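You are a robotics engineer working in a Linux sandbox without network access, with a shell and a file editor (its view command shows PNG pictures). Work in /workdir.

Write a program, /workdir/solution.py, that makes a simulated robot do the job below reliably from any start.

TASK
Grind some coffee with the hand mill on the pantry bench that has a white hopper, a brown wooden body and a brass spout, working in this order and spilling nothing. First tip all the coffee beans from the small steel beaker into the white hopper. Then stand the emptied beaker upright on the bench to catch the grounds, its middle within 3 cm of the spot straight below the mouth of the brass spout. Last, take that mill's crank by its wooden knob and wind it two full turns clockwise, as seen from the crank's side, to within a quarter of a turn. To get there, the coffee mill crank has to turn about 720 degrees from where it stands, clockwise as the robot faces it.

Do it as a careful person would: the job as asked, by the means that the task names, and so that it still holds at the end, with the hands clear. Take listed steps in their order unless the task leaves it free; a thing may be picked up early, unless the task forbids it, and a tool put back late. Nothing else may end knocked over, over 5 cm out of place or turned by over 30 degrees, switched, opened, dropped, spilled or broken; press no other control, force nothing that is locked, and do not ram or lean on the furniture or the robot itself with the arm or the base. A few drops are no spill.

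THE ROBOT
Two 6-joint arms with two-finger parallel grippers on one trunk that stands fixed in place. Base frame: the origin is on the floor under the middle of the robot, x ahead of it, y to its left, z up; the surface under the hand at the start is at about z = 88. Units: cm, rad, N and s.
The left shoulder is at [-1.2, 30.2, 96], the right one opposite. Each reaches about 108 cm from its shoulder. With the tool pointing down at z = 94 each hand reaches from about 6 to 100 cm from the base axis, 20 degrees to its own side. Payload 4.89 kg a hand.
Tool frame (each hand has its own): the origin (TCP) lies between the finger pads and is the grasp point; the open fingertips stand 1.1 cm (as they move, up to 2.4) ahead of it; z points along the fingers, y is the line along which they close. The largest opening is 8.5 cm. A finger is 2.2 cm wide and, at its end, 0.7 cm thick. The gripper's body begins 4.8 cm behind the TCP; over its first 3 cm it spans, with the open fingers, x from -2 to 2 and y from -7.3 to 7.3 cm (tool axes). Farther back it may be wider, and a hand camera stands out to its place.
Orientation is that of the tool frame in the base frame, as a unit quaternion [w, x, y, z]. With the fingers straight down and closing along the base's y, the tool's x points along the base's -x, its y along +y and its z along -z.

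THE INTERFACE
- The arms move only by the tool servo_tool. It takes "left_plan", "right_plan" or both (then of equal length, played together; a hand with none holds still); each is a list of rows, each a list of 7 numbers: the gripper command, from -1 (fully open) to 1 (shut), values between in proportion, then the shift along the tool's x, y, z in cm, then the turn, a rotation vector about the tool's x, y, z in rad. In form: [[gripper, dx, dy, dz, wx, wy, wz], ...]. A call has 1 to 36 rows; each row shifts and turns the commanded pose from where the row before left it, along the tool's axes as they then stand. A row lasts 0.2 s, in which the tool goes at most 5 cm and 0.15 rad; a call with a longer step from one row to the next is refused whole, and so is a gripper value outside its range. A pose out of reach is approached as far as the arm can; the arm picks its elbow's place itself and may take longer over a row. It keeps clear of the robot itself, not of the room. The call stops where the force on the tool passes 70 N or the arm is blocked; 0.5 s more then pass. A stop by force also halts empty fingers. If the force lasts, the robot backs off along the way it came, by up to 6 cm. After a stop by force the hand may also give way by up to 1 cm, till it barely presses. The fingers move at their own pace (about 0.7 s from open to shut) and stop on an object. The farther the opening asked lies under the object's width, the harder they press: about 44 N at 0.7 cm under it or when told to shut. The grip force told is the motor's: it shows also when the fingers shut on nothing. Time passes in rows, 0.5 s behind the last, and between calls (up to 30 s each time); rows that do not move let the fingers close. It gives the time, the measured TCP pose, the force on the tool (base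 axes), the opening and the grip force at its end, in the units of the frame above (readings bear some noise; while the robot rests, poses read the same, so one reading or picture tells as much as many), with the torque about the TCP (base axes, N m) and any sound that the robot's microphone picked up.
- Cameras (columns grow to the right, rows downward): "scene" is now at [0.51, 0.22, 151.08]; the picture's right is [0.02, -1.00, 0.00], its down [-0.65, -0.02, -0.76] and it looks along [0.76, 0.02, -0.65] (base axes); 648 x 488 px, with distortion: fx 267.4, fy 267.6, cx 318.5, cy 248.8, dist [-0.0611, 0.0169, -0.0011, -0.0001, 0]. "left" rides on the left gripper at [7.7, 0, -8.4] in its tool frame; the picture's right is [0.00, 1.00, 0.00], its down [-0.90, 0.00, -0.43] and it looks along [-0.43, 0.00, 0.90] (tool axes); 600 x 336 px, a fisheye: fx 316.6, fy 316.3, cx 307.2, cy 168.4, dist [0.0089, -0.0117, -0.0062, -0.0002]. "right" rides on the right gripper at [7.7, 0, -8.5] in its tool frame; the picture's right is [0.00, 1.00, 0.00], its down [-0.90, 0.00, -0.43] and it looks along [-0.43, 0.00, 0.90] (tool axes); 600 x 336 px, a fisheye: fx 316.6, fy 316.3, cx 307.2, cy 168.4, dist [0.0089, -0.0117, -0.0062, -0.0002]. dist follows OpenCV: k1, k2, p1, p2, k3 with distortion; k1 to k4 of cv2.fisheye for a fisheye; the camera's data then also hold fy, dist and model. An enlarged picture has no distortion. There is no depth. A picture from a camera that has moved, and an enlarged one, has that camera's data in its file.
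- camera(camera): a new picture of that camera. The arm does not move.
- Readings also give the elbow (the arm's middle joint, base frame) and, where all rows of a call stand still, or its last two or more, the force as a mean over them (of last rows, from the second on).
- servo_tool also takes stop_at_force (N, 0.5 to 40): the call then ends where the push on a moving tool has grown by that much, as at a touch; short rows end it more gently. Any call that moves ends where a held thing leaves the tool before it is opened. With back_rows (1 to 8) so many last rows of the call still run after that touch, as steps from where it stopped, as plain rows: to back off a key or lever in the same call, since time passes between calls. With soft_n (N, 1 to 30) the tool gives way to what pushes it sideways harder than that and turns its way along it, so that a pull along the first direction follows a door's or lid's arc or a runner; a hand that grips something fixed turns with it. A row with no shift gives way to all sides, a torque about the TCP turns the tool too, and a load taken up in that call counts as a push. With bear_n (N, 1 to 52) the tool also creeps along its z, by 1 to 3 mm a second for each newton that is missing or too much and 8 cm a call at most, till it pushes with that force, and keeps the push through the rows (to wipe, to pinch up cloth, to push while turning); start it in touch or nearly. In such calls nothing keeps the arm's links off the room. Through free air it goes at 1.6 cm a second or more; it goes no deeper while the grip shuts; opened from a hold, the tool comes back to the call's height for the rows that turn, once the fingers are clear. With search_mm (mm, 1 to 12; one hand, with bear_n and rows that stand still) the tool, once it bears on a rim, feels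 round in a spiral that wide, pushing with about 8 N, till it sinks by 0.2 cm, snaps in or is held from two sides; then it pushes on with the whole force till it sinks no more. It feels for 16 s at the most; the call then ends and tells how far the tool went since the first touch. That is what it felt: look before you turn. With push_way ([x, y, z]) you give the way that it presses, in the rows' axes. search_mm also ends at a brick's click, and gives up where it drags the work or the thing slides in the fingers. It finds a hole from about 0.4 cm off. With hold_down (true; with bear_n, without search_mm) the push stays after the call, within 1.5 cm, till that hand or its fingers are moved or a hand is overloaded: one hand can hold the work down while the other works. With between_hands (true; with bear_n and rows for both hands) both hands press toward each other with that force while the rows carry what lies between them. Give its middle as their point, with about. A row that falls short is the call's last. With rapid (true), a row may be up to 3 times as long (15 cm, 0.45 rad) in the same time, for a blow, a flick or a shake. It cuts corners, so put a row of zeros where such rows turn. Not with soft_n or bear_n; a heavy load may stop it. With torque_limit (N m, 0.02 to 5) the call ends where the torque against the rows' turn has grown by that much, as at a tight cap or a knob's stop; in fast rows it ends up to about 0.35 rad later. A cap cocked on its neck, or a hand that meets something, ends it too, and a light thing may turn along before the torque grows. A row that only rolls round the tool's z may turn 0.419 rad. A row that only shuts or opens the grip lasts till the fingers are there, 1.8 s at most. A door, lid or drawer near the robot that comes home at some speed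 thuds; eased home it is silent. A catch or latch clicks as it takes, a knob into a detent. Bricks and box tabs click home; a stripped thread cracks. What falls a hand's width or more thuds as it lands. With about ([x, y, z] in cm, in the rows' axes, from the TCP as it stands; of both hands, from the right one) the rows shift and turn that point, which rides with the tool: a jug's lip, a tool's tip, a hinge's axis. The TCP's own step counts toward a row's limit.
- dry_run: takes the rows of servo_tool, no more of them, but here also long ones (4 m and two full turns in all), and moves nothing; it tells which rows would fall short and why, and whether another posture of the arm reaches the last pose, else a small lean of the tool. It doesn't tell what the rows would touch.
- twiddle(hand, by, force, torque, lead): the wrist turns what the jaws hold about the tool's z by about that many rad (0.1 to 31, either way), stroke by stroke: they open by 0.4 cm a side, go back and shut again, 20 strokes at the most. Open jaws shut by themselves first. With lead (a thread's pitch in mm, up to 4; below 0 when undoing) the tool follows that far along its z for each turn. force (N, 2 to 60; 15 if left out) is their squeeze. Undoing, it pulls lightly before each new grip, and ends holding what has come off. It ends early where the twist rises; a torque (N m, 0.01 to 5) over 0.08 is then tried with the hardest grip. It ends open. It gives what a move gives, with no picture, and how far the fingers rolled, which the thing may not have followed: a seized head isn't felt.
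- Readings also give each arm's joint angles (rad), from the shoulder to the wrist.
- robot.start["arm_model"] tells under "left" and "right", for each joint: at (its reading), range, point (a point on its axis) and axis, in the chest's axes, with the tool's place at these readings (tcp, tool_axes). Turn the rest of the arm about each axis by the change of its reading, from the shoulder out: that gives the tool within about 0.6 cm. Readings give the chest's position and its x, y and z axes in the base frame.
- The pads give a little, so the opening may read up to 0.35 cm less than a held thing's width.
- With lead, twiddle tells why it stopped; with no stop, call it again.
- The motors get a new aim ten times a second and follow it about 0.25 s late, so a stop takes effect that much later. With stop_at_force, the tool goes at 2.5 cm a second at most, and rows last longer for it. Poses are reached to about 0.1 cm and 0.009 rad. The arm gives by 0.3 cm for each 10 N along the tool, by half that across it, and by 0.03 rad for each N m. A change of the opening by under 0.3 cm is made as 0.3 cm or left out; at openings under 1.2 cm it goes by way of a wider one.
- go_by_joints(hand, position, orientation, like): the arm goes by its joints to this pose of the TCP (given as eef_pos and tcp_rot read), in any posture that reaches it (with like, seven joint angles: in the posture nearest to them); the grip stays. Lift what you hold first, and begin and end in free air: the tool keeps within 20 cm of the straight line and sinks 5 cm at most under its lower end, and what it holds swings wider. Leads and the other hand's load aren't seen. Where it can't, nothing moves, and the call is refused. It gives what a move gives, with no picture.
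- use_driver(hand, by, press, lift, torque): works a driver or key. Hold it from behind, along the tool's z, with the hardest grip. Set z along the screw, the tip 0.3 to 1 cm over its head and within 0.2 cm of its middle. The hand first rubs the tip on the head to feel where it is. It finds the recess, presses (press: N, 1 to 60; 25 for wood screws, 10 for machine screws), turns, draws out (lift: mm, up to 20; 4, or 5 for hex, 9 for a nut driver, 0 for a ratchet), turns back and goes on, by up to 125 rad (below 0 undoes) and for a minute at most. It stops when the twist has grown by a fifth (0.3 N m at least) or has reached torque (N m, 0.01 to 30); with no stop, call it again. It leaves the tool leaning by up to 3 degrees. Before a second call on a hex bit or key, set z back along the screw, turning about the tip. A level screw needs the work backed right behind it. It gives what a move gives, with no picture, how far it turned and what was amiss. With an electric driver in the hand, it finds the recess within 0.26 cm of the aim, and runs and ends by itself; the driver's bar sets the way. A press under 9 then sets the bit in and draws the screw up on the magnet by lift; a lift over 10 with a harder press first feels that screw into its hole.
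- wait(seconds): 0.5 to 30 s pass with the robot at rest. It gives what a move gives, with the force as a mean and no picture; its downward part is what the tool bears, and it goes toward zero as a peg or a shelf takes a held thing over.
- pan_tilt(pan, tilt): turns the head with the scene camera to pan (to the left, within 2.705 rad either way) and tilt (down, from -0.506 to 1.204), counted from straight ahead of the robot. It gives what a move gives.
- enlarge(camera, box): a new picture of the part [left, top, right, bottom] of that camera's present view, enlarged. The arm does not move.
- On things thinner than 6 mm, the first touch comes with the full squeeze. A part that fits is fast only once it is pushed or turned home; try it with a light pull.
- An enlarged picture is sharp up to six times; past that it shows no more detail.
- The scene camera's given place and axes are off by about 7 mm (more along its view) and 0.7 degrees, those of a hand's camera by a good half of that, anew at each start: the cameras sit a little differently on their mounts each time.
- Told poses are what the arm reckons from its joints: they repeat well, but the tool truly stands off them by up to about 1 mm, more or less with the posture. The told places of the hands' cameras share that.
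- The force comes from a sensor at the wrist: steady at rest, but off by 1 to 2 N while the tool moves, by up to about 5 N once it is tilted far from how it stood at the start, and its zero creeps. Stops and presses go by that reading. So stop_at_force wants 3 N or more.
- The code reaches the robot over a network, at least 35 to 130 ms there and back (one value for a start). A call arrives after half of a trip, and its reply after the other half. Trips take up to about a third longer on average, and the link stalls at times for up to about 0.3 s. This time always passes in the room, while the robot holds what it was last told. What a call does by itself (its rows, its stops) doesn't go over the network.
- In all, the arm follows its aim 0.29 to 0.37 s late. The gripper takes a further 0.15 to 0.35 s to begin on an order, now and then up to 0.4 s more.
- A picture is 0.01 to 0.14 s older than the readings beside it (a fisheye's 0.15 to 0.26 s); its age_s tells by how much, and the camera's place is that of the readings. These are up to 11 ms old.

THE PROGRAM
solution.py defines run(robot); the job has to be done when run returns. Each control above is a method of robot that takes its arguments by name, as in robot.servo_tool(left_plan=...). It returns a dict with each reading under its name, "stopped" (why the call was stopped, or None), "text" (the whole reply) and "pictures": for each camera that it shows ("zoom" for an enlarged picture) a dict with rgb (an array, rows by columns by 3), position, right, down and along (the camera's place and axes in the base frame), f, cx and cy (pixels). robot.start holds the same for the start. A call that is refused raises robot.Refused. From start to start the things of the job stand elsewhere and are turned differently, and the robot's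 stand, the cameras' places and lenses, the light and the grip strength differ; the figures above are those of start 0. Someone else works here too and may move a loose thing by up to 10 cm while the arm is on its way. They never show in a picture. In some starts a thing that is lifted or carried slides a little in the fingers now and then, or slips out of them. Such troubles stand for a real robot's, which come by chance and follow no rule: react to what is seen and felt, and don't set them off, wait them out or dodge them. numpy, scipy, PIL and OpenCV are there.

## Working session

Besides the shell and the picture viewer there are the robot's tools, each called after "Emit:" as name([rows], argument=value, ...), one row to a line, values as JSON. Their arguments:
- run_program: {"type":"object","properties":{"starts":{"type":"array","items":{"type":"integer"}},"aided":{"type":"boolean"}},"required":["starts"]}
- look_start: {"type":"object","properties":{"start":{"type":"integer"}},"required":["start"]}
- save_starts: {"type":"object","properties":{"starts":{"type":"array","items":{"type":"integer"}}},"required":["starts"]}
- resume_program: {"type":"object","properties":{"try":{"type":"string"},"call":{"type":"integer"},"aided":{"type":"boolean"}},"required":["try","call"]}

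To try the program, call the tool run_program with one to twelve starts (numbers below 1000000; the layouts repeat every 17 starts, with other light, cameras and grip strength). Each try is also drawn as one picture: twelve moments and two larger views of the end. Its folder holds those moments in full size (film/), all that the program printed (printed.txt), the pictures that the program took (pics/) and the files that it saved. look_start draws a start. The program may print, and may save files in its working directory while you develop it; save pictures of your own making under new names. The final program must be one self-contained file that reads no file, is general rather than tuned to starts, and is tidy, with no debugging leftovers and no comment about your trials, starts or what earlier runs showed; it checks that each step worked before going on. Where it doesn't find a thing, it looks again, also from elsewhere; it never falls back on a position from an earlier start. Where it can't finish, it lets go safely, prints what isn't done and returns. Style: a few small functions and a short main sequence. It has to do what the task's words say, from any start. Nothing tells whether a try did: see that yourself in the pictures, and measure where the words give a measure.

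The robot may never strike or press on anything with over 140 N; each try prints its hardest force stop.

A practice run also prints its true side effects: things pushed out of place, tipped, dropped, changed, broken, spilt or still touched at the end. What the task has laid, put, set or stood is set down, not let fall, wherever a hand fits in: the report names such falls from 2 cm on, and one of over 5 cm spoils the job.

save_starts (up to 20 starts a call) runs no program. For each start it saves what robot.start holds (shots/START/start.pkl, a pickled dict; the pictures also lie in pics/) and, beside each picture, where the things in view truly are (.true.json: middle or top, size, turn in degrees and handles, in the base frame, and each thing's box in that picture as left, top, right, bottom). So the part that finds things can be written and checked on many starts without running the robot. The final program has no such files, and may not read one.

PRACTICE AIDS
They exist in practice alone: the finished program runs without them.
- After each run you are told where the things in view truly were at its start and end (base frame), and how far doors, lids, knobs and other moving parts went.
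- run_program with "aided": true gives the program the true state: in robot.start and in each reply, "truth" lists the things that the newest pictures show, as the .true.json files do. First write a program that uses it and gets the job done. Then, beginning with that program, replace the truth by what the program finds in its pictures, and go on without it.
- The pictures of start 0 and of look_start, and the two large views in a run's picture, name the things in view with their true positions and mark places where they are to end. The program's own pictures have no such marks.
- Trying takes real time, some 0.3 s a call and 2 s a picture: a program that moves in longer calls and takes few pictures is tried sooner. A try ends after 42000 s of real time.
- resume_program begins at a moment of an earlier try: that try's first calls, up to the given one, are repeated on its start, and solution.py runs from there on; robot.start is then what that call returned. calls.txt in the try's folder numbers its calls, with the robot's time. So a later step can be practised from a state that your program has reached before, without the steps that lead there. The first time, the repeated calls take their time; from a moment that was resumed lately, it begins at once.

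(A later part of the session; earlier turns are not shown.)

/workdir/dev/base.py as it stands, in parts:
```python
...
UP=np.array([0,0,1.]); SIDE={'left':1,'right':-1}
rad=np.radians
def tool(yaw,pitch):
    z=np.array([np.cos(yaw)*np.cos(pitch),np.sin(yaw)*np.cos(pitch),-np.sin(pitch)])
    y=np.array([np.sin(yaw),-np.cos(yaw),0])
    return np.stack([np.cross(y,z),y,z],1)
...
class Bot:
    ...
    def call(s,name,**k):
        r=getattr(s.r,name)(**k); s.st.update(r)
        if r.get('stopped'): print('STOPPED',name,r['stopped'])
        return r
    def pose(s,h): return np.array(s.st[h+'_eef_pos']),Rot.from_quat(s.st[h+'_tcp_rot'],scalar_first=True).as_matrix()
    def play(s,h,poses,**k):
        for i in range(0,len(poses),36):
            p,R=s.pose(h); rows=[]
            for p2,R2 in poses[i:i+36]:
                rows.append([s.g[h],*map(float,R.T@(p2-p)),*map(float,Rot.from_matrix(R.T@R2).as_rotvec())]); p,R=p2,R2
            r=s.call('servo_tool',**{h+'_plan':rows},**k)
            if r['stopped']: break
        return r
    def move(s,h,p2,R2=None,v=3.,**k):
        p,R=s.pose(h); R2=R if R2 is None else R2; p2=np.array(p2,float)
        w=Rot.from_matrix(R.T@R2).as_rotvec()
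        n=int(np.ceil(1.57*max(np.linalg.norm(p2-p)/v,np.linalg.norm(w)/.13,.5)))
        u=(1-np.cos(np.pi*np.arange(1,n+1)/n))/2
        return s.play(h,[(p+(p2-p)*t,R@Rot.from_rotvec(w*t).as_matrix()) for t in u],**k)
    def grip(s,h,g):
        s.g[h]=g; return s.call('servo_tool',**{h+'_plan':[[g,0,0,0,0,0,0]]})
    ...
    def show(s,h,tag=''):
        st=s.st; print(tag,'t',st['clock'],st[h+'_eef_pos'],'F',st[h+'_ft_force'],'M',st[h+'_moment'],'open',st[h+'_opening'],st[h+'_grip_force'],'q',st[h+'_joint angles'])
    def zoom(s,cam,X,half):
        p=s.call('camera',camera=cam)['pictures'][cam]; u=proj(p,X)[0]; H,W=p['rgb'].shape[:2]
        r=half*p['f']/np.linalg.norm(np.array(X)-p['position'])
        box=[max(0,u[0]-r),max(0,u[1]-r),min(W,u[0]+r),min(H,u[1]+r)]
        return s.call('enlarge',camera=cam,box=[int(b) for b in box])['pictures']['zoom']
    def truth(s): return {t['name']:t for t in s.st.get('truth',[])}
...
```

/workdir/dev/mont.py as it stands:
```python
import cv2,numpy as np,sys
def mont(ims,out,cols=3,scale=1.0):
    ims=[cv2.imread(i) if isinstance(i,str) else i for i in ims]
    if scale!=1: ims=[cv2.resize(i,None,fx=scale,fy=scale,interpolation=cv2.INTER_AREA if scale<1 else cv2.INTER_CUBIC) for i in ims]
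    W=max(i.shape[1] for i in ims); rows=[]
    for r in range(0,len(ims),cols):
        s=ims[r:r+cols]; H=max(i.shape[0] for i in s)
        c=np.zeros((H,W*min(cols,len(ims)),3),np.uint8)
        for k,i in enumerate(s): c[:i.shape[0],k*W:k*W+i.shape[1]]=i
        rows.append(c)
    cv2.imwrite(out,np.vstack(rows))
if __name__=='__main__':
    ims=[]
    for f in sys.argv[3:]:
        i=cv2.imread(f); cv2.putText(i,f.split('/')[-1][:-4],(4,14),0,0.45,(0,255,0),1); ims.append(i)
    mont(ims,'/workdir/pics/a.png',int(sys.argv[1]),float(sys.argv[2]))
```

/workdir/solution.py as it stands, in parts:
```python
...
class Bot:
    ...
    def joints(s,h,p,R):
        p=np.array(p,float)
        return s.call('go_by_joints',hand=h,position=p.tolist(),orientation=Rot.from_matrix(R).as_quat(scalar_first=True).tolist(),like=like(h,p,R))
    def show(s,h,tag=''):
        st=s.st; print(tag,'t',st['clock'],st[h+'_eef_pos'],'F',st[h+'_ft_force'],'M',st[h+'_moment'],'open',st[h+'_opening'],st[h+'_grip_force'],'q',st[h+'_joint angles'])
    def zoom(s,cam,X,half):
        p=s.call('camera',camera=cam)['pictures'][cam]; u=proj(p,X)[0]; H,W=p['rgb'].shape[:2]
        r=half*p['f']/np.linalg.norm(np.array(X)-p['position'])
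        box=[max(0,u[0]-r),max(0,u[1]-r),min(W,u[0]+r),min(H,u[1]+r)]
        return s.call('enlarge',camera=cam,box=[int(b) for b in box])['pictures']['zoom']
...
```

Emit:
resume_program(try="006_start3", call=52, aided=true)

```text
start 3: the program ran to its end; ended at 75 s after 19 calls; force stops 0; side effects: bean cup is still touched; picture: runs/007_start3/film.png
truly, at the start (base frame, cm): beaker of coffee beans middle [56.2, 7.1, 92.3], turned -138.0 degrees; coffee mill middle [80.0, -5.8, 104.0], turned -90.0 degrees; coffee mill spout top [80.0, 2.7, 88.0], turned -90.0 degrees; coffee mill crank middle [69.3, -10.0, 102.2], turned to 0.0 degrees (shut 0.0, open 360.0)
truly, at the end (base frame, cm): beaker of coffee beans middle [65.8, 3.1, 129.8], turned -138.0 degrees; coffee mill middle [80.0, -5.8, 104.0], turned -90.0 degrees; coffee mill spout top [80.0, 2.7, 88.0], turned -90.0 degrees; coffee mill crank middle [69.3, -10.0, 102.2], turned to 0.0 degrees (shut 0.0, open 360.0); lid middle [50.0, -40.0, 100.4], turned -90.0 degrees; burger press lever middle [86.0, 35.1, 123.0], turned to 0.0 degrees (shut 0.0, open 100.0); scale pan middle [83.0, -55.0, 113.2], slid to 0.0 (shut -0.1, open 2.1); screw jar of lentils middle [50.0, -40.0, 94.4], turned -90.0 degrees; lid middle [50.0, -55.0, 100.4], turned -90.0 degrees
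truly, parts that move: coffee mill crank turns from 0 (shut) to 360 (open) degrees: 0 at the start, 0 to 0 on the way, 0 at the end; burger press ram slides from 0 (shut) to 85 (open) mm: 0 at the start, 0 to 0 on the way, 0 at the end; scale pan slides from -1 (shut) to 21 (open) mm: 0 at the start, 0 to 0 on the way, 0 at the end; burger press lever turns from 0 (shut) to 100 (open) degrees: 0 at the start, 0 to 0 on the way, 0 at the end
 t 64.2 [81.32, -5.24, 128.01] F [-3.3, 1.9, 0.0] M [0.0, 0.12, 0.02] open 6.4 40.9 q [0.335, 0.675, 0.0, 0.616, -0.365, -1.302, -0.559]
[-1.16  0.01  0.15] [81.7, -4.8, 127.0] 35
 t 65.4 [79.06, -4.07, 128.51] F [-3.2, 1.5, 0.2] M [0.01, 0.11, 0.06] open 6.4 41.4 q [0.333, 0.616, 0.0, 0.675, -0.408, -1.312, -0.496]
[-1.2   0.04  0.21] [79.4, -3.7, 127.4] 30
 t 66.8 [76.95, -2.9, 128.89] F [-3.9, 1.1, -0.1] M [-0.01, 0.05, 0.15] open 6.4 41.0 q [0.33, 0.553, 0.0, 0.75, -0.429, -1.316, -0.431]
[-1.18 -0.03  0.16] [77.2, -2.5, 127.8] 25
 t 68.0 [74.73, -1.69, 129.29] F [-3.0, 1.8, 0.0] M [-0.04, 0.05, -0.01] open 6.4 41.2 q [0.321, 0.501, 0.0, 0.798, -0.478, -1.307, -0.372]
[-1.12  0.01  0.19] [74.9, -1.4, 128.2] 21
 t 69.2 [72.56, -0.53, 129.74] F [-3.7, 1.0, -0.2] M [-0.03, 0.0, 0.15] open 6.4 41.5 q [0.318, 0.452, 0.0, 0.838, -0.524, -1.312, -0.297]
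[-1.15  0.05  0.18] [72.6, -0.3, 128.6] 16
 t 70.5 [70.34, 0.67, 130.16] F [-3.4, 1.2, -0.6] M [-0.05, -0.05, 0.09] open 6.4 41.3 q [0.307, 0.407, 0.0, 0.871, -0.581, -1.297, -0.236]
[-1.17  0.01  0.16] [70.3, 0.9, 129.0] 11
 t 71.7 [68.18, 1.83, 130.61] F [-3.5, 1.0, 0.0] M [-0.03, -0.01, 0.11] open 6.4 40.9 q [0.295, 0.358, 0.0, 0.911, -0.623, -1.276, -0.176]
[-1.21  0.    0.21] [68.1, 2.0, 129.4] 7
 t 72.9 [66.02, 3.0, 130.98] F [-3.0, 1.3, -0.3] M [-0.06, -0.03, 0.06] open 6.4 40.9 q [0.281, 0.319, 0.0, 0.935, -0.684, -1.26, -0.122]
[-1.19  0.05  0.18] [65.8, 3.1, 129.8] 3
 t 74.5 [66.02, 3.0, 130.98] F [-3.1, 1.4, -0.4] M [-0.09, -0.06, 0.07] open 6.4 40.8 q [0.281, 0.318, 0.0, 0.935, -0.684, -1.26, -0.122]
{'name': 'beaker of coffee beans', 'centre': [65.8, 3.1, 129.8], 'size': [6.8, 6.6, 8.5], 'yaw': -138.0, 'tilt': 3, 'foot_top_z': [125.4, 134.3]}
```

```bash
cd /workdir; python3 dev/mont.py 3 1 $(ls runs/007_start3/pics/*zoom.png) runs/006_start3/pics/048_left.png runs/006_start3/pics/052_left.png
```

```text
(no output)
```

View /workdir/pics/a.png

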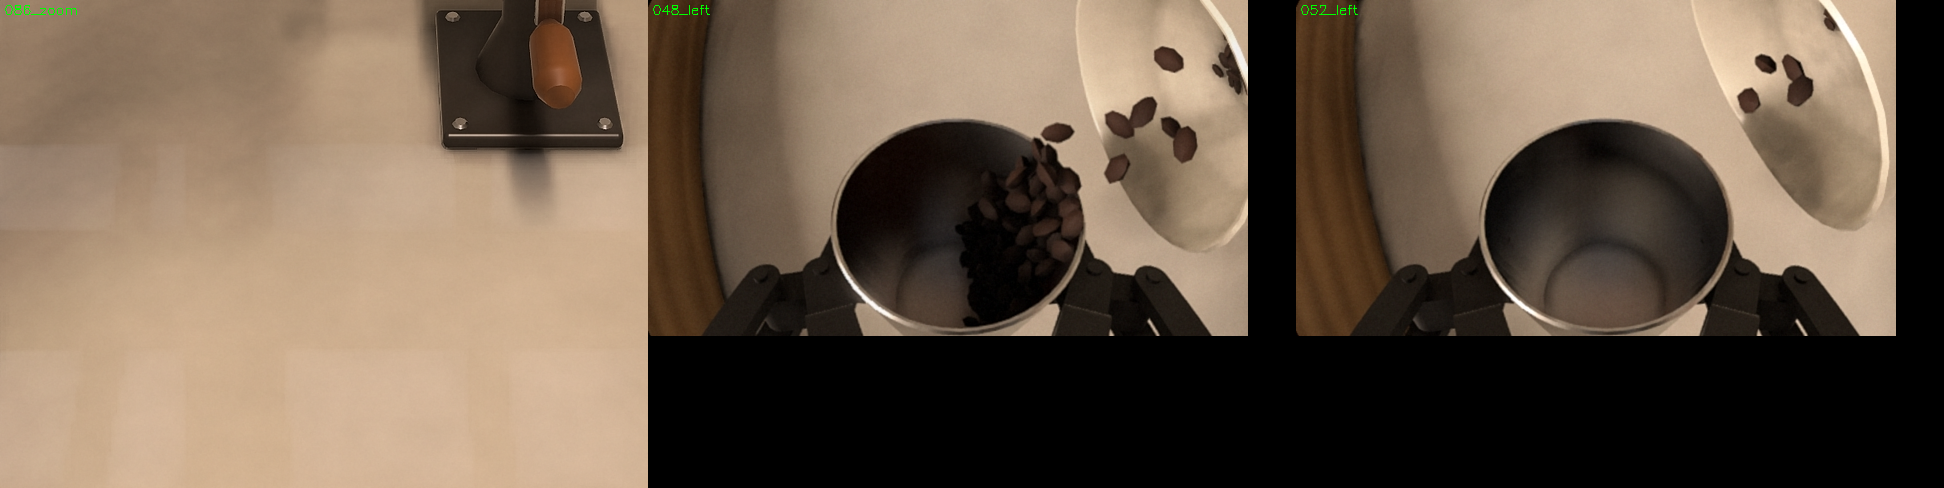

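```bash
cd /workdir; cat dev/base.py > solution.py; cat >> solution.py <<'EOF'
def run(robot):
    B=Bot(robot); B.g['left']=1; m=np.array([80,-10,88.])
    B.move('right',[45,-30,128],tool(rad(20),rad(20)))
    R=tool(rad(-30),rad(20)); s=m+[0,12.7,6]
    f=np.array([np.cos(rad(-30)),np.sin(rad(-30)),0])
    B.move('left',s-12*f+36*UP,R); B.move('left',s-12*f+1.5*UP,R); B.call('camera',camera='left')
    B.move('left',s+1.5*UP,R,v=1.5); B.show('left'); B.zoom('scene',s+5*UP,12)
    r=B.move('left',s-1.5*UP,R,v=.3,stop_at_force=4); B.show('left')
    B.grip('left',-1); B.show('left'); p,R=B.pose('left')
    B.move('left',p-10*f+1*UP,v=1.5); B.call('camera',camera='left'); B.move('left',p-14*f+8*UP); B.call('camera',camera='left')
    B.move('left',[48,32,128],tool(rad(-10),rad(20)))
    B.zoom('scene',s+5*UP,12)
    R=tool(0,0); c=m+[-13,0,20]; k=lambda a:c+8.5*np.array([0,np.sin(a),-np.cos(a)])
    B.move('right',c+[-14,0,6],R); B.call('camera',camera='right')
    B.move('right',k(0)-[8,0,0],R); B.call('camera',camera='right')
    B.move('right',k(0),R,v=1.5); B.call('camera',camera='right'); B.show('right')
    B.grip('right',1); B.show('right'); B.call('camera',camera='right')
    for i in range(8):
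        r=B.play('right',[(k(rad(a)),R) for a in np.arange(45*i+5,45*i+46,5)]); B.show('right',str(45*i+45)); B.call('camera',camera='right'); print(B.truth().get('coffee mill crank'))
        if r['stopped']: break
EOF
```

```text
(no output)
```

Emit:
resume_program(try="007_start3", call=70, aided=true)

```text
start 3: the program ran to its end; ended at 122 s after 34 calls; force stops 1, the hardest at 96 N; side effects: bean cup tipped; coffee mill crank is still touched; picture: runs/008_start3/film.png
truly, at the start (base frame, cm): beaker of coffee beans middle [56.2, 7.1, 92.3], turned -138.0 degrees; coffee mill middle [80.0, -5.8, 104.0], turned -90.0 degrees; coffee mill spout top [80.0, 2.7, 88.0], turned -90.0 degrees; coffee mill crank middle [69.3, -10.0, 102.2], turned to 0.0 degrees (shut 0.0, open 360.0)
truly, at the end (base frame, cm): beaker of coffee beans middle [81.3, 4.1, 91.2], turned -120.0 degrees; coffee mill middle [80.0, -5.8, 104.0], turned -90.0 degrees; coffee mill spout top [80.0, 2.7, 88.0], turned -90.0 degrees; coffee mill crank middle [69.3, -10.3, 113.8], turned to 183.4 degrees (shut 0.0, open 360.0); burger press lever middle [86.0, 35.1, 123.0], turned to 0.0 degrees (shut 0.0, open 100.0); lid middle [50.0, -40.0, 100.4], turned -90.0 degrees; funnel middle [54.3, 45.0, 94.2], turned -90.0 degrees; small clay dish middle [56.3, 30.0, 89.8], turned 90.0 degrees; screw jar of lentils middle [50.0, -40.0, 94.4], turned -90.0 degrees; burger press ram middle [83.0, 40.0, 104.5], slid to 0.0 (shut 0.0, open 8.5)
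truly, parts that move: coffee mill crank turns from 0 (shut) to 360 (open) degrees: 0 at the start, 0 to 183.4 on the way, 183.4 at the end; scale pan slides from -1 (shut) to 21 (open) mm: 0 at the start, 0 to 0 on the way, 0 at the end; burger press lever turns from 0 (shut) to 100 (open) degrees: 0 at the start, 0 to 0 on the way, 0 at the end; burger press ram slides from 0 (shut) to 85 (open) mm: 0 at the start, 0 to 0 on the way, 0 at the end
ong as the tool got
 t 87.8 [80.05, 2.66, 96.23] F [-5.2, 2.1, 3.5] M [-0.08, -0.07, 0.09] open 0.0 33.9 q [0.255, 0.686, 0.0, 1.281, 0.04, -1.321, -0.094]
 t 89.7 [80.04, 2.65, 96.1] F [-4.0, 1.5, -0.1] M [-0.1, -0.1, 0.08] open 8.5 0.0 q [0.253, 0.689, 0.0, 1.276, 0.03, -1.312, -0.093]
 t 108.3 [67.01, -9.95, 99.49] F [-1.2, -2.0, 0.7] M [0.1, 0.09, 0.26] open 8.5 0.2 q [0.436, 0.414, 0.0, 1.868, 0.714, -2.002, -0.005]
 t 110.3 [67.0, -9.95, 99.48] F [-1.3, -1.5, 0.4] M [0.08, -0.07, 0.2] open 2.54 43.7 q [0.436, 0.414, 0.0, 1.868, 0.714, -2.002, -0.007]
45 t 112.9 [67.03, -4.21, 101.96] F [-1.0, -7.8, -1.1] M [0.51, 0.06, 0.25] open 2.5 43.5 q [0.545, 0.459, 0.0, 1.716, 0.609, -2.119, 0.014]
{'name': 'coffee mill crank', 'centre': [69.3, -6.0, 103.7], 'handles': [[67.5, -4.2, 101.8]], 'moves': 'turns', 'axis': [1.0, 0.0, 0.0], 'pivot': [74.3, -10.0, 108.0], 'now': 43.0, 'shut_open': [0.0, 360.0]}
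90 t 115.5 [67.03, -1.52, 107.71] F [-2.1, -10.7, -6.3] M [0.63, 0.16, 0.31] open 2.54 43.9 q [0.585, 0.429, 0.0, 1.583, 0.433, -2.152, 0.003]
{'name': 'coffee mill crank', 'centre': [69.3, -4.2, 107.5], 'handles': [[67.5, -1.5, 107.3]], 'moves': 'turns', 'axis': [1.0, 0.0, 0.0], 'pivot': [74.3, -10.0, 108.0], 'now': 85.4, 'shut_open': [0.0, 360.0]}
135 t 118.1 [67.03, -3.33, 114.57] F [2.6, 5.3, 0.0] M [0.49, 0.11, 0.0] open 2.46 43.5 q [0.555, 0.339, 0.0, 1.536, 0.312, -2.122, -0.005]
{'name': 'coffee mill crank', 'centre': [69.3, -5.4, 111.6], 'handles': [[67.5, -3.3, 113.3]], 'moves': 'turns', 'axis': [1.0, 0.0, 0.0], 'pivot': [74.3, -10.0, 108.0], 'now': 128.4, 'shut_open': [0.0, 360.0]}
180 t 120.8 [67.0, -10.19, 118.85] F [3.2, -1.7, 49.3] M [0.11, 0.49, 0.15] open 0.0 33.9 q [0.435, 0.204, 0.0, 1.604, 0.251, -2.007, -0.01]
{'name': 'coffee mill crank', 'centre': [69.3, -10.1, 113.8], 'handles': [[67.5, -10.2, 116.5]], 'moves': 'turns', 'axis': [1.0, 0.0, 0.0], 'pivot': [74.3, -10.0, 108.0], 'now': 181.1, 'shut_open': [0.0, 360.0]}
STOPPED servo_tool stopped in row 3 (right hand): the force on the tool passed its limit at 96 N (the readings are from after the stop); the commanded pose is now the measured one
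225 t 121.8 [67.07, -10.58, 118.89] F [-1.8, -1.8, 2.3] M [0.11, 0.1, 0.28] open 0.0 33.6 q [0.426, 0.197, 0.0, 1.614, 0.265, -2.0, -0.003]
{'name': 'coffee mill crank', 'centre': [69.3, -10.3, 113.8], 'handles': [[67.5, -10.5, 116.5]], 'moves': 'turns', 'axis': [1.0, 0.0, 0.0], 'pivot': [74.3, -10.0, 108.0], 'now': 183.4, 'shut_open': [0.0, 360.0]}
```

```bash
cd /workdir; head -5 runs/008_start3/printed.txt | cut -c1-300; tail -35 runs/008_start3/calls.txt | tr '\n' ';'; python3 dev/mont.py 4 0.8 $(ls runs/008_start3/pics/*.png | tail -n +2)
```

```text
STOPPED servo_tool stopped in row 16 (left hand): the held thing left the tool; the commanded pose is now the measured one
 t 86.0 [79.92, 2.7, 96.18] F [-8.7, 4.0, 13.4] M [-0.2, -0.24, 0.07] open 0.0 34.7 q [0.255, 0.682, 0.0, 1.295, 0.061, -1.319, -0.093]
STOPPED servo_tool stopped in row 5 (left hand): the force on the tool changed by as much as was asked; the commanded pose now lies on the row's line, as far along as the tool got
 t 87.8 [80.05, 2.66, 96.23] F [-5.2, 2.1, 3.5] M [-0.08, -0.07, 0.09] open 0.0 33.9 q [0.255, 0.686, 0.0, 1.281, 0.04, -1.321, -0.094]
 t 89.7 [80.04, 2.65, 96.1] F [-4.0, 1.5, -0.1] M [-0.1, -0.1, 0.08] open 8.5 0.0 q [0.253, 0.689, 0.0, 1.276, 0.03, -1.312, -0.093]
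70 74.6 s camera;71 77.3 s servo_tool;72 78.9 s servo_tool;73 82.7 s servo_tool;74 82.7 s camera;75 86.0 s servo_tool;76 86.1 s camera;77 86.2 s enlarge;78 87.8 s servo_tool;79 89.7 s servo_tool;80 92.7 s servo_tool;81 92.7 s camera;82 94.5 s servo_tool;83 94.5 s camera;84 99.5 s servo_tool;85 99.5 s camera;86 99.6 s enlarge;87 103.1 s servo_tool;88 103.2 s camera;89 105.7 s servo_tool;90 105.8 s camera;91 108.3 s servo_tool;92 108.4 s camera;93 110.3 s servo_tool;94 110.4 s camera;95 112.9 s servo_tool;96 113.0 s camera;97 115.5 s servo_tool;98 115.6 s camera;99 118.1 s servo_tool;100 118.2 s camera;101 120.8 s servo_tool;102 120.8 s camera;103 121.8 s servo_tool;104 121.8 s camera;
```

View /workdir/pics/a.png

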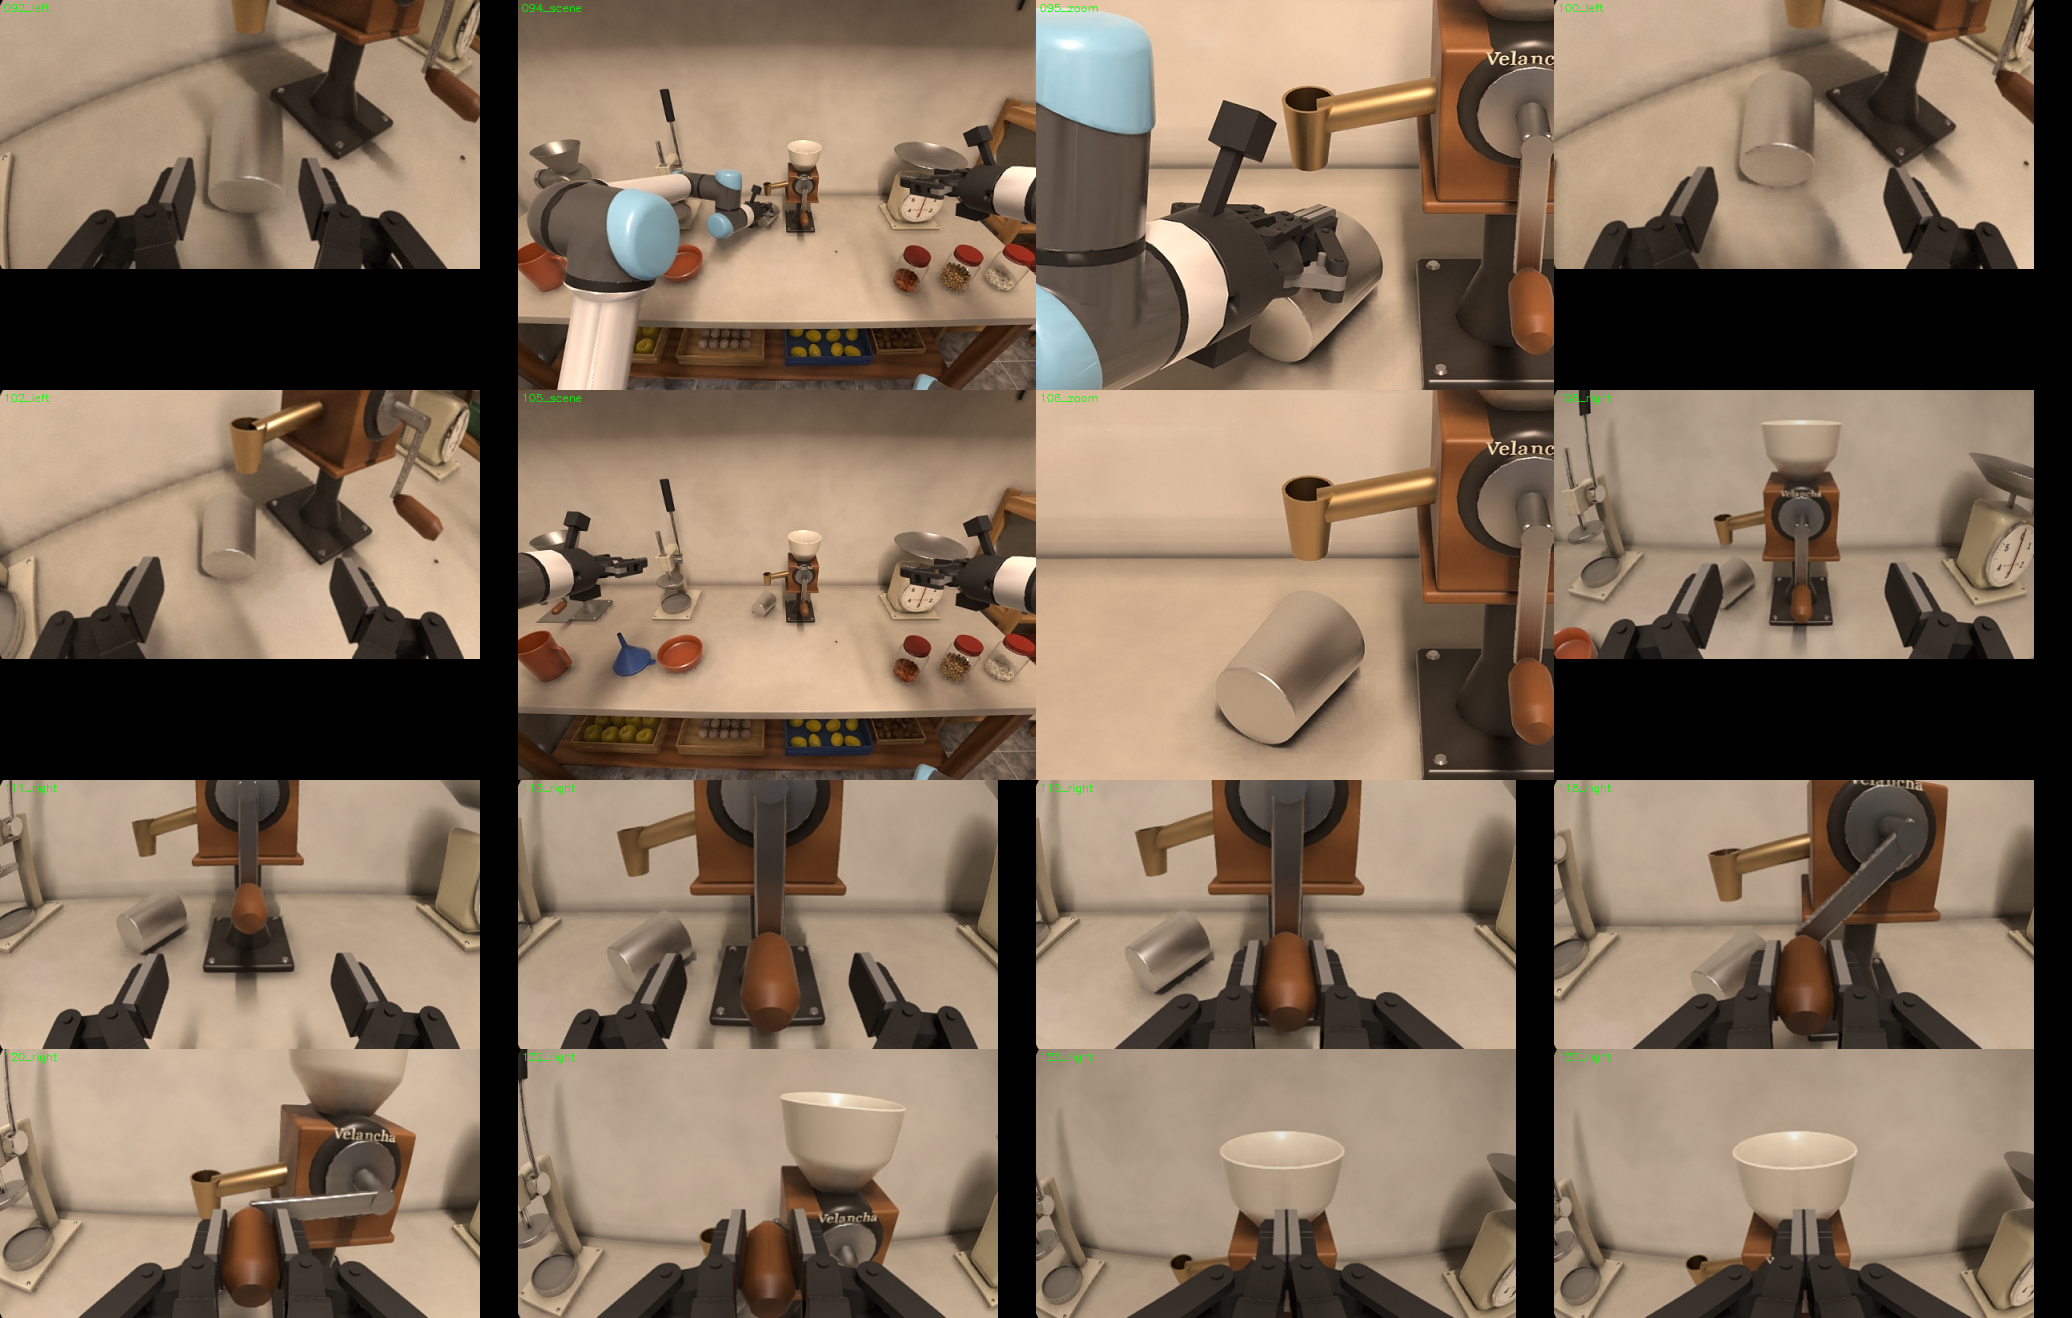

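```bash
cd /workdir; cat > dev/aided1.py <<'EOF'
import numpy as np, cv2
from scipy.spatial.transform import Rotation
np.set_printoptions(precision=2,suppress=True,linewidth=200)
rad=np.radians
UP=np.array([0,0,1.]); BENCH=88.
CUP_R,CUP_H=3.3,8.5
class Lost(Exception): pass
class Unfinished(Exception): pass
def unit(v): return v/np.linalg.norm(v)
def heading(yaw): return np.array([np.cos(yaw),np.sin(yaw),0])
def turn(v): return Rotation.from_rotvec(v).as_matrix()
def facing(yaw,pitch,roll=0.):
    z=heading(yaw)*np.cos(pitch)-UP*np.sin(pitch); y=np.cross(heading(yaw),UP)
    return np.stack([np.cross(y,z),y,z],1)@turn([0,0,roll])
class Arm:
    def __init__(s,robot,state,side):
        s.robot,s.state,s.side=robot,state,side; s.sign=1 if side=='left' else -1; s.jaws=-1; s.held=None
        s.base=np.array([6,42.*s.sign,96])
    def read(s,k): return np.array(s.state[f'{s.side}_{k}'],float)
    def pose(s): return s.read('eef_pos'),Rotation.from_quat(s.read('tcp_rot'),scalar_first=True).as_matrix()
    def call(s,name,**k):
        r=getattr(s.robot,name)(**k); s.state.update(r)
        if r['stopped']: print('STOP',s.state['clock'],s.read('eef_pos'),r['stopped'][:110])
        if s.held and (s.read('opening')<s.held or 'left the tool' in (r['stopped'] or '')):
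            s.held=None; raise Lost()
        return r
    def bearing(s,p): return np.arctan2(*(p-s.base)[1::-1])
    def joints(s,p,R,high=True):
        W=p-24.2*R[:,2]; v=W-s.base
        az=s.bearing(W)+s.sign*np.arcsin(min(1,13.4/np.hypot(*v[:2])))
        d=heading(az); j=np.cross(UP,d); f=-1 if high else 1
        d5=f*unit(np.cross(R[:,2],j)); w=v-10*d5; r,h=w@d,w[2]
        q4=np.arccos(np.clip((r*r+h*h-42.5**2-39.2**2)/(2*42.5*39.2),-1,1)); q2=np.arctan2(r,h)-np.arctan2(39.2*np.sin(q4),42.5+39.2*np.cos(q4))
        q5=(q2+q4-np.arctan2(-d5[2],d5@d)+1.3)%(2*np.pi)-1.3
        return [float(x) for x in(-s.sign*az,q2,0,q4,q5,f*np.arccos(-s.sign*R[:,2]@j),s.sign*np.arctan2(np.cross(d5,R[:,0])@R[:,2],-d5@R[:,0]))]
    def follow(s,poses,**k):
        for i in range(0,len(poses),36):
            p,R=s.pose(); rows=[]
            for p2,R2 in poses[i:i+36]:
                rows.append([s.jaws,*map(float,R.T@(p2-p)),*map(float,Rotation.from_matrix(R.T@R2).as_rotvec())]); p,R=p2,R2
            r=s.call('servo_tool',**{s.side+'_plan':rows},**k)
            if r['stopped']: return r['stopped']
    def move(s,p2,R2=None,v=3.,**k):
        p,R=s.pose(); R2=R if R2 is None else R2; p2=np.array(p2,float)
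        w=Rotation.from_matrix(R.T@R2).as_rotvec()
        n=int(np.ceil(1.57*max(np.linalg.norm(p2-p)/v,np.linalg.norm(w)/.13,.5)))
        u=(1-np.cos(np.pi*np.arange(1,n+1)/n))/2
        return s.follow([(p+(p2-p)*t,R@turn(w*t)) for t in u],**k)
    def grip(s,g):
        s.jaws=g; s.held=None; s.call('servo_tool',**{s.side+'_plan':[[g,0,0,0,0,0,0]]})
    def swing(s,p,R,high=True):
        s.call('go_by_joints',hand=s.side,position=p.tolist(),orientation=Rotation.from_matrix(R).as_quat(scalar_first=True).tolist(),like=s.joints(p,R,high))
    def look(s,cam=None):
        cam=cam or s.side; return s.call('camera',camera=cam)['pictures'][cam]
    def show(s,tag):
        print(tag,'t',s.state['clock'],s.read('eef_pos'),'F',s.read('ft_force'),'M',s.read('moment'),'open',s.read('opening'),s.read('grip_force'))
import json
LOG=[]
def truth(arm,name,tag,cam=None):
    pic=arm.look(cam); t={t['name']:t for t in arm.state['truth']}
    p,R=arm.pose()
    import pickle
    LOG.append(dict(tag=tag,pic=pic,truth=t,p=p,R=R,clock=arm.state['clock'],opening=float(arm.read('opening')))); pickle.dump(LOG,open('log.pkl','wb'))
    return t.get(name)
CUP='beaker of coffee beans'
def see_cup(arm,tag,cam=None):
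    t=truth(arm,CUP,tag,cam)
    if t is None: raise Unfinished('not seen')
    if t['tilt']>20: print(t); raise Unfinished('lying')
    return np.array([*t['centre'][:2],BENCH])
def in_hand(arm,tag):
    t=truth(arm,CUP,tag); p,R=arm.pose(); c=R.T@(t['centre']-p); print(tag,'t',arm.state['clock'],'in hand',c,t['tilt'],arm.read('opening'))
    return c
def close_on(arm,cup,R,way,depth):
    for k in range(4):
        g=cup+(CUP_H-depth)*UP
        arm.move(g-way,R); new=see_cup(arm,'near')
        if np.linalg.norm(new-cup)>1.5: print('moved',cup,new,arm.state['clock']); cup=new; continue
        cup=new; g=cup+(CUP_H-depth)*UP
        arm.move(g,R,v=1.5); new=see_cup(arm,'at')
        if np.linalg.norm(new-cup)>1: print('moved late',cup,new); arm.move(g-way); cup=new; continue
        arm.grip(1); arm.show('gripped'); arm.held=5.5; return
def set_down(arm,g):
    arm.move(g+1*UP,v=1.5); arm.move(g-1.5*UP,v=.3,stop_at_force=4); arm.show('down'); arm.grip(-1)
def take(arm,mill):
    cup=see_cup(arm,'scene','scene')
    if np.hypot(*(cup-arm.base)[:2])<50:
        R=facing(arm.bearing(cup)+np.pi,np.pi/2)
        if arm.read('joint angles')[5]<0: arm.move(arm.pose()[0]*[1,1,0]+125*UP); arm.swing(cup+40*UP,R,False)
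        arm.move(cup+30*UP,R); cup=see_cup(arm,'high')
        close_on(arm,cup,R,-10.5*UP,2.5); in_hand(arm,'topheld')
        p,R=arm.pose(); g=mill+[-22,10,6]
        arm.move(p+1.5*UP,v=1); arm.move(g+1.5*UP,v=2); in_hand(arm,'topcarried'); set_down(arm,g); arm.move(g+10*UP); cup=see_cup(arm,'staged'); arm.move(g+[-5,5,36])
    if arm.read('joint angles')[5]>0:
        view=np.array([max(mill[0]-24,45),mill[1]+16,128]); arm.swing(view,facing(np.arctan2(*(mill-view)[1::-1]),rad(20))); truth(arm,'','mill')
    yaw=arm.bearing(cup); R=facing(yaw,rad(15)); way=7*heading(yaw)-8.2*UP
    arm.move(cup-way+15*UP,R); cup=see_cup(arm,'high')
    close_on(arm,cup,R,way,3.2)
    return in_hand(arm,'held')
def block(x,y,z,n=7): return np.array(np.meshgrid(np.linspace(*x,n),np.linspace(*y,n),np.linspace(*z,n))).reshape(3,-1).T
HAND=np.vstack([block((-1.1,1.1),(-4.7,4.7),(-2,2)),block((-1.9,1.9),(-6.5,6.5),(-5,-2.2)),block((-1.5,1.5),(-7,7),(-9,-4)),block((-5.6,10),(-2.5,2.5),(-13,-7.5))])
def pour_pose(mill,rim,axis,yaw,pitch,roll):
    R=facing(yaw,pitch,roll); A=R@axis; d=unit(A*[1,1,0]); down=np.cross(np.cross(UP,d),A)
    lip=R@rim+CUP_R*down
    P=np.vstack([HAND@R.T,lip-np.linspace(0,CUP_H,30)[:,None]*A])-lip-1.2*d
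    h=max(1.2,(.8-P[:,2]-2*np.maximum(0,np.hypot(P[:,0],P[:,1])-6.2)).max())
    return mill+(32+h)*UP-1.2*d-lip,R
def pour(arm,mill,c):
    p,R=arm.pose(); axis=R.T@UP
    arm.move(p+1.5*UP,v=1); in_hand(arm,'lifted')
    yaw=arm.bearing(mill); front=mill-20*heading(yaw)
    arm.move(front+7*UP,facing(yaw,rad(15)),v=2); in_hand(arm,'front')
    arm.move(front+40*UP); rim=in_hand(arm,'up')+4.25*axis
    for pitch in rad(np.arange(25,-11,-5)):
        if min(arm.joints(*pour_pose(mill,rim,axis,yaw,pitch,rad(r)))[3] for r in (30,60,90,120))>.4: break
    print('pitch',np.degrees(pitch))
    arm.move(*pour_pose(mill,rim,axis,yaw,pitch,rad(30)),v=2)
    for a,b,step in ((30,75,3),(75,100,1.5),(100,120,.75),(120,145,1.5)):
        rim=in_hand(arm,f'roll{a}')+4.25*axis
        arm.follow([pour_pose(mill,rim,axis,yaw,pitch,rad(r)) for r in np.arange(a+step,b+.01,step)])
    in_hand(arm,'rolled')
    arm.follow([pour_pose(mill,rim,axis,yaw,pitch,rad(r)) for r in np.arange(140,29,-5)])
    arm.move(front+40*UP,facing(yaw,rad(15)),v=2); in_hand(arm,'emptied')
def place(arm,mill):
    spot=mill+[0,12.7,0]; yaw=arm.bearing(spot); R=facing(yaw,rad(15)); p=arm.pose()[0]
    arm.move([p[0],p[1],BENCH+7.5],R,v=2.5); c=in_hand(arm,'low')
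    g=spot+4.25*UP-R@c
    arm.move(g+1.5*UP,v=2); in_hand(arm,'spot'); set_down(arm,g)
    arm.move(g-7*heading(yaw)+UP,v=1.5); print('placed',see_cup(arm,'placed')-spot); arm.move(g-15*heading(yaw)+8*UP); see_cup(arm,'placed')
    arm.move(g-15*heading(yaw)+36*UP); arm.move(np.array([52,32,140.]),facing(rad(-10),rad(20)))
def wind(arm,mill):
    c=mill+[-13,0,20]; knob=lambda a:c+8.5*np.array([0,np.sin(a),-np.cos(a)])
    arm.swing(np.array([max(mill[0]-27,42),mill[1],128]),facing(rad(10),rad(10)))
    arm.move(c+[-12,0,4],facing(0,0)); truth(arm,'','crank')
    arm.move(knob(0)-[7,0,0],facing(0,0,-np.pi/2)); truth(arm,'','knob'); arm.move(knob(0),v=1.5)
    for k in range(4):
        a0=k*np.pi; arm.show('open'); arm.grip(1); arm.show('shut'); arm.held=1.8
        for i in range(4):
            arm.follow([(knob(a0+a),facing(0,0,a-np.pi/2)) for a in rad(np.arange(45*i+5,45*i+46,5))]); arm.show(f'{k*180+45*i+45}')
        arm.grip(-.3); print(truth(arm,'coffee mill crank','released'))
        if k<3: arm.move(arm.pose()[0],facing(0,0)); arm.move(arm.pose()[0],facing(0,0,-np.pi/2))
    arm.grip(-1); arm.move(knob(0)-[8,0,0]); arm.move(c+[-12,0,4],facing(0,0)); truth(arm,'','crank'); arm.move(np.array([45,-30,135.]),facing(rad(20),rad(20))); truth(arm,'','end','scene')
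def run(robot):
    state=dict(robot.start); L,Rt=Arm(robot,state,'left'),Arm(robot,state,'right')
    mill=np.array({t['name']:t for t in state['truth']}['coffee mill crank']['pivot'])+[5.7,0,-20]
    Rt.move([32,-42,140]); emptied=False
    try:
        for attempt in range(4):
            try:
                c=take(L,mill)
                if not emptied: pour(L,mill,c); emptied=True
                else: L.move(L.pose()[0]+1.5*UP)
                place(L,mill); break
            except Lost:
                L.show('LOST'); print(truth(L,CUP,'lost')); L.grip(-1); p=L.pose()[0]; L.move([p[0]-4,p[1]+3,max(p[2],115)]); print(truth(L,CUP,'lost2')); L.move(np.array([52,32,135.]),facing(rad(-10),rad(20))); print(truth(L,CUP,'lost3','scene'))
        wind(Rt,mill)
    except (Unfinished,Lost) as e: print('not done',repr(e))
EOF
cp dev/aided1.py solution.py
```

```text
(no output)
```

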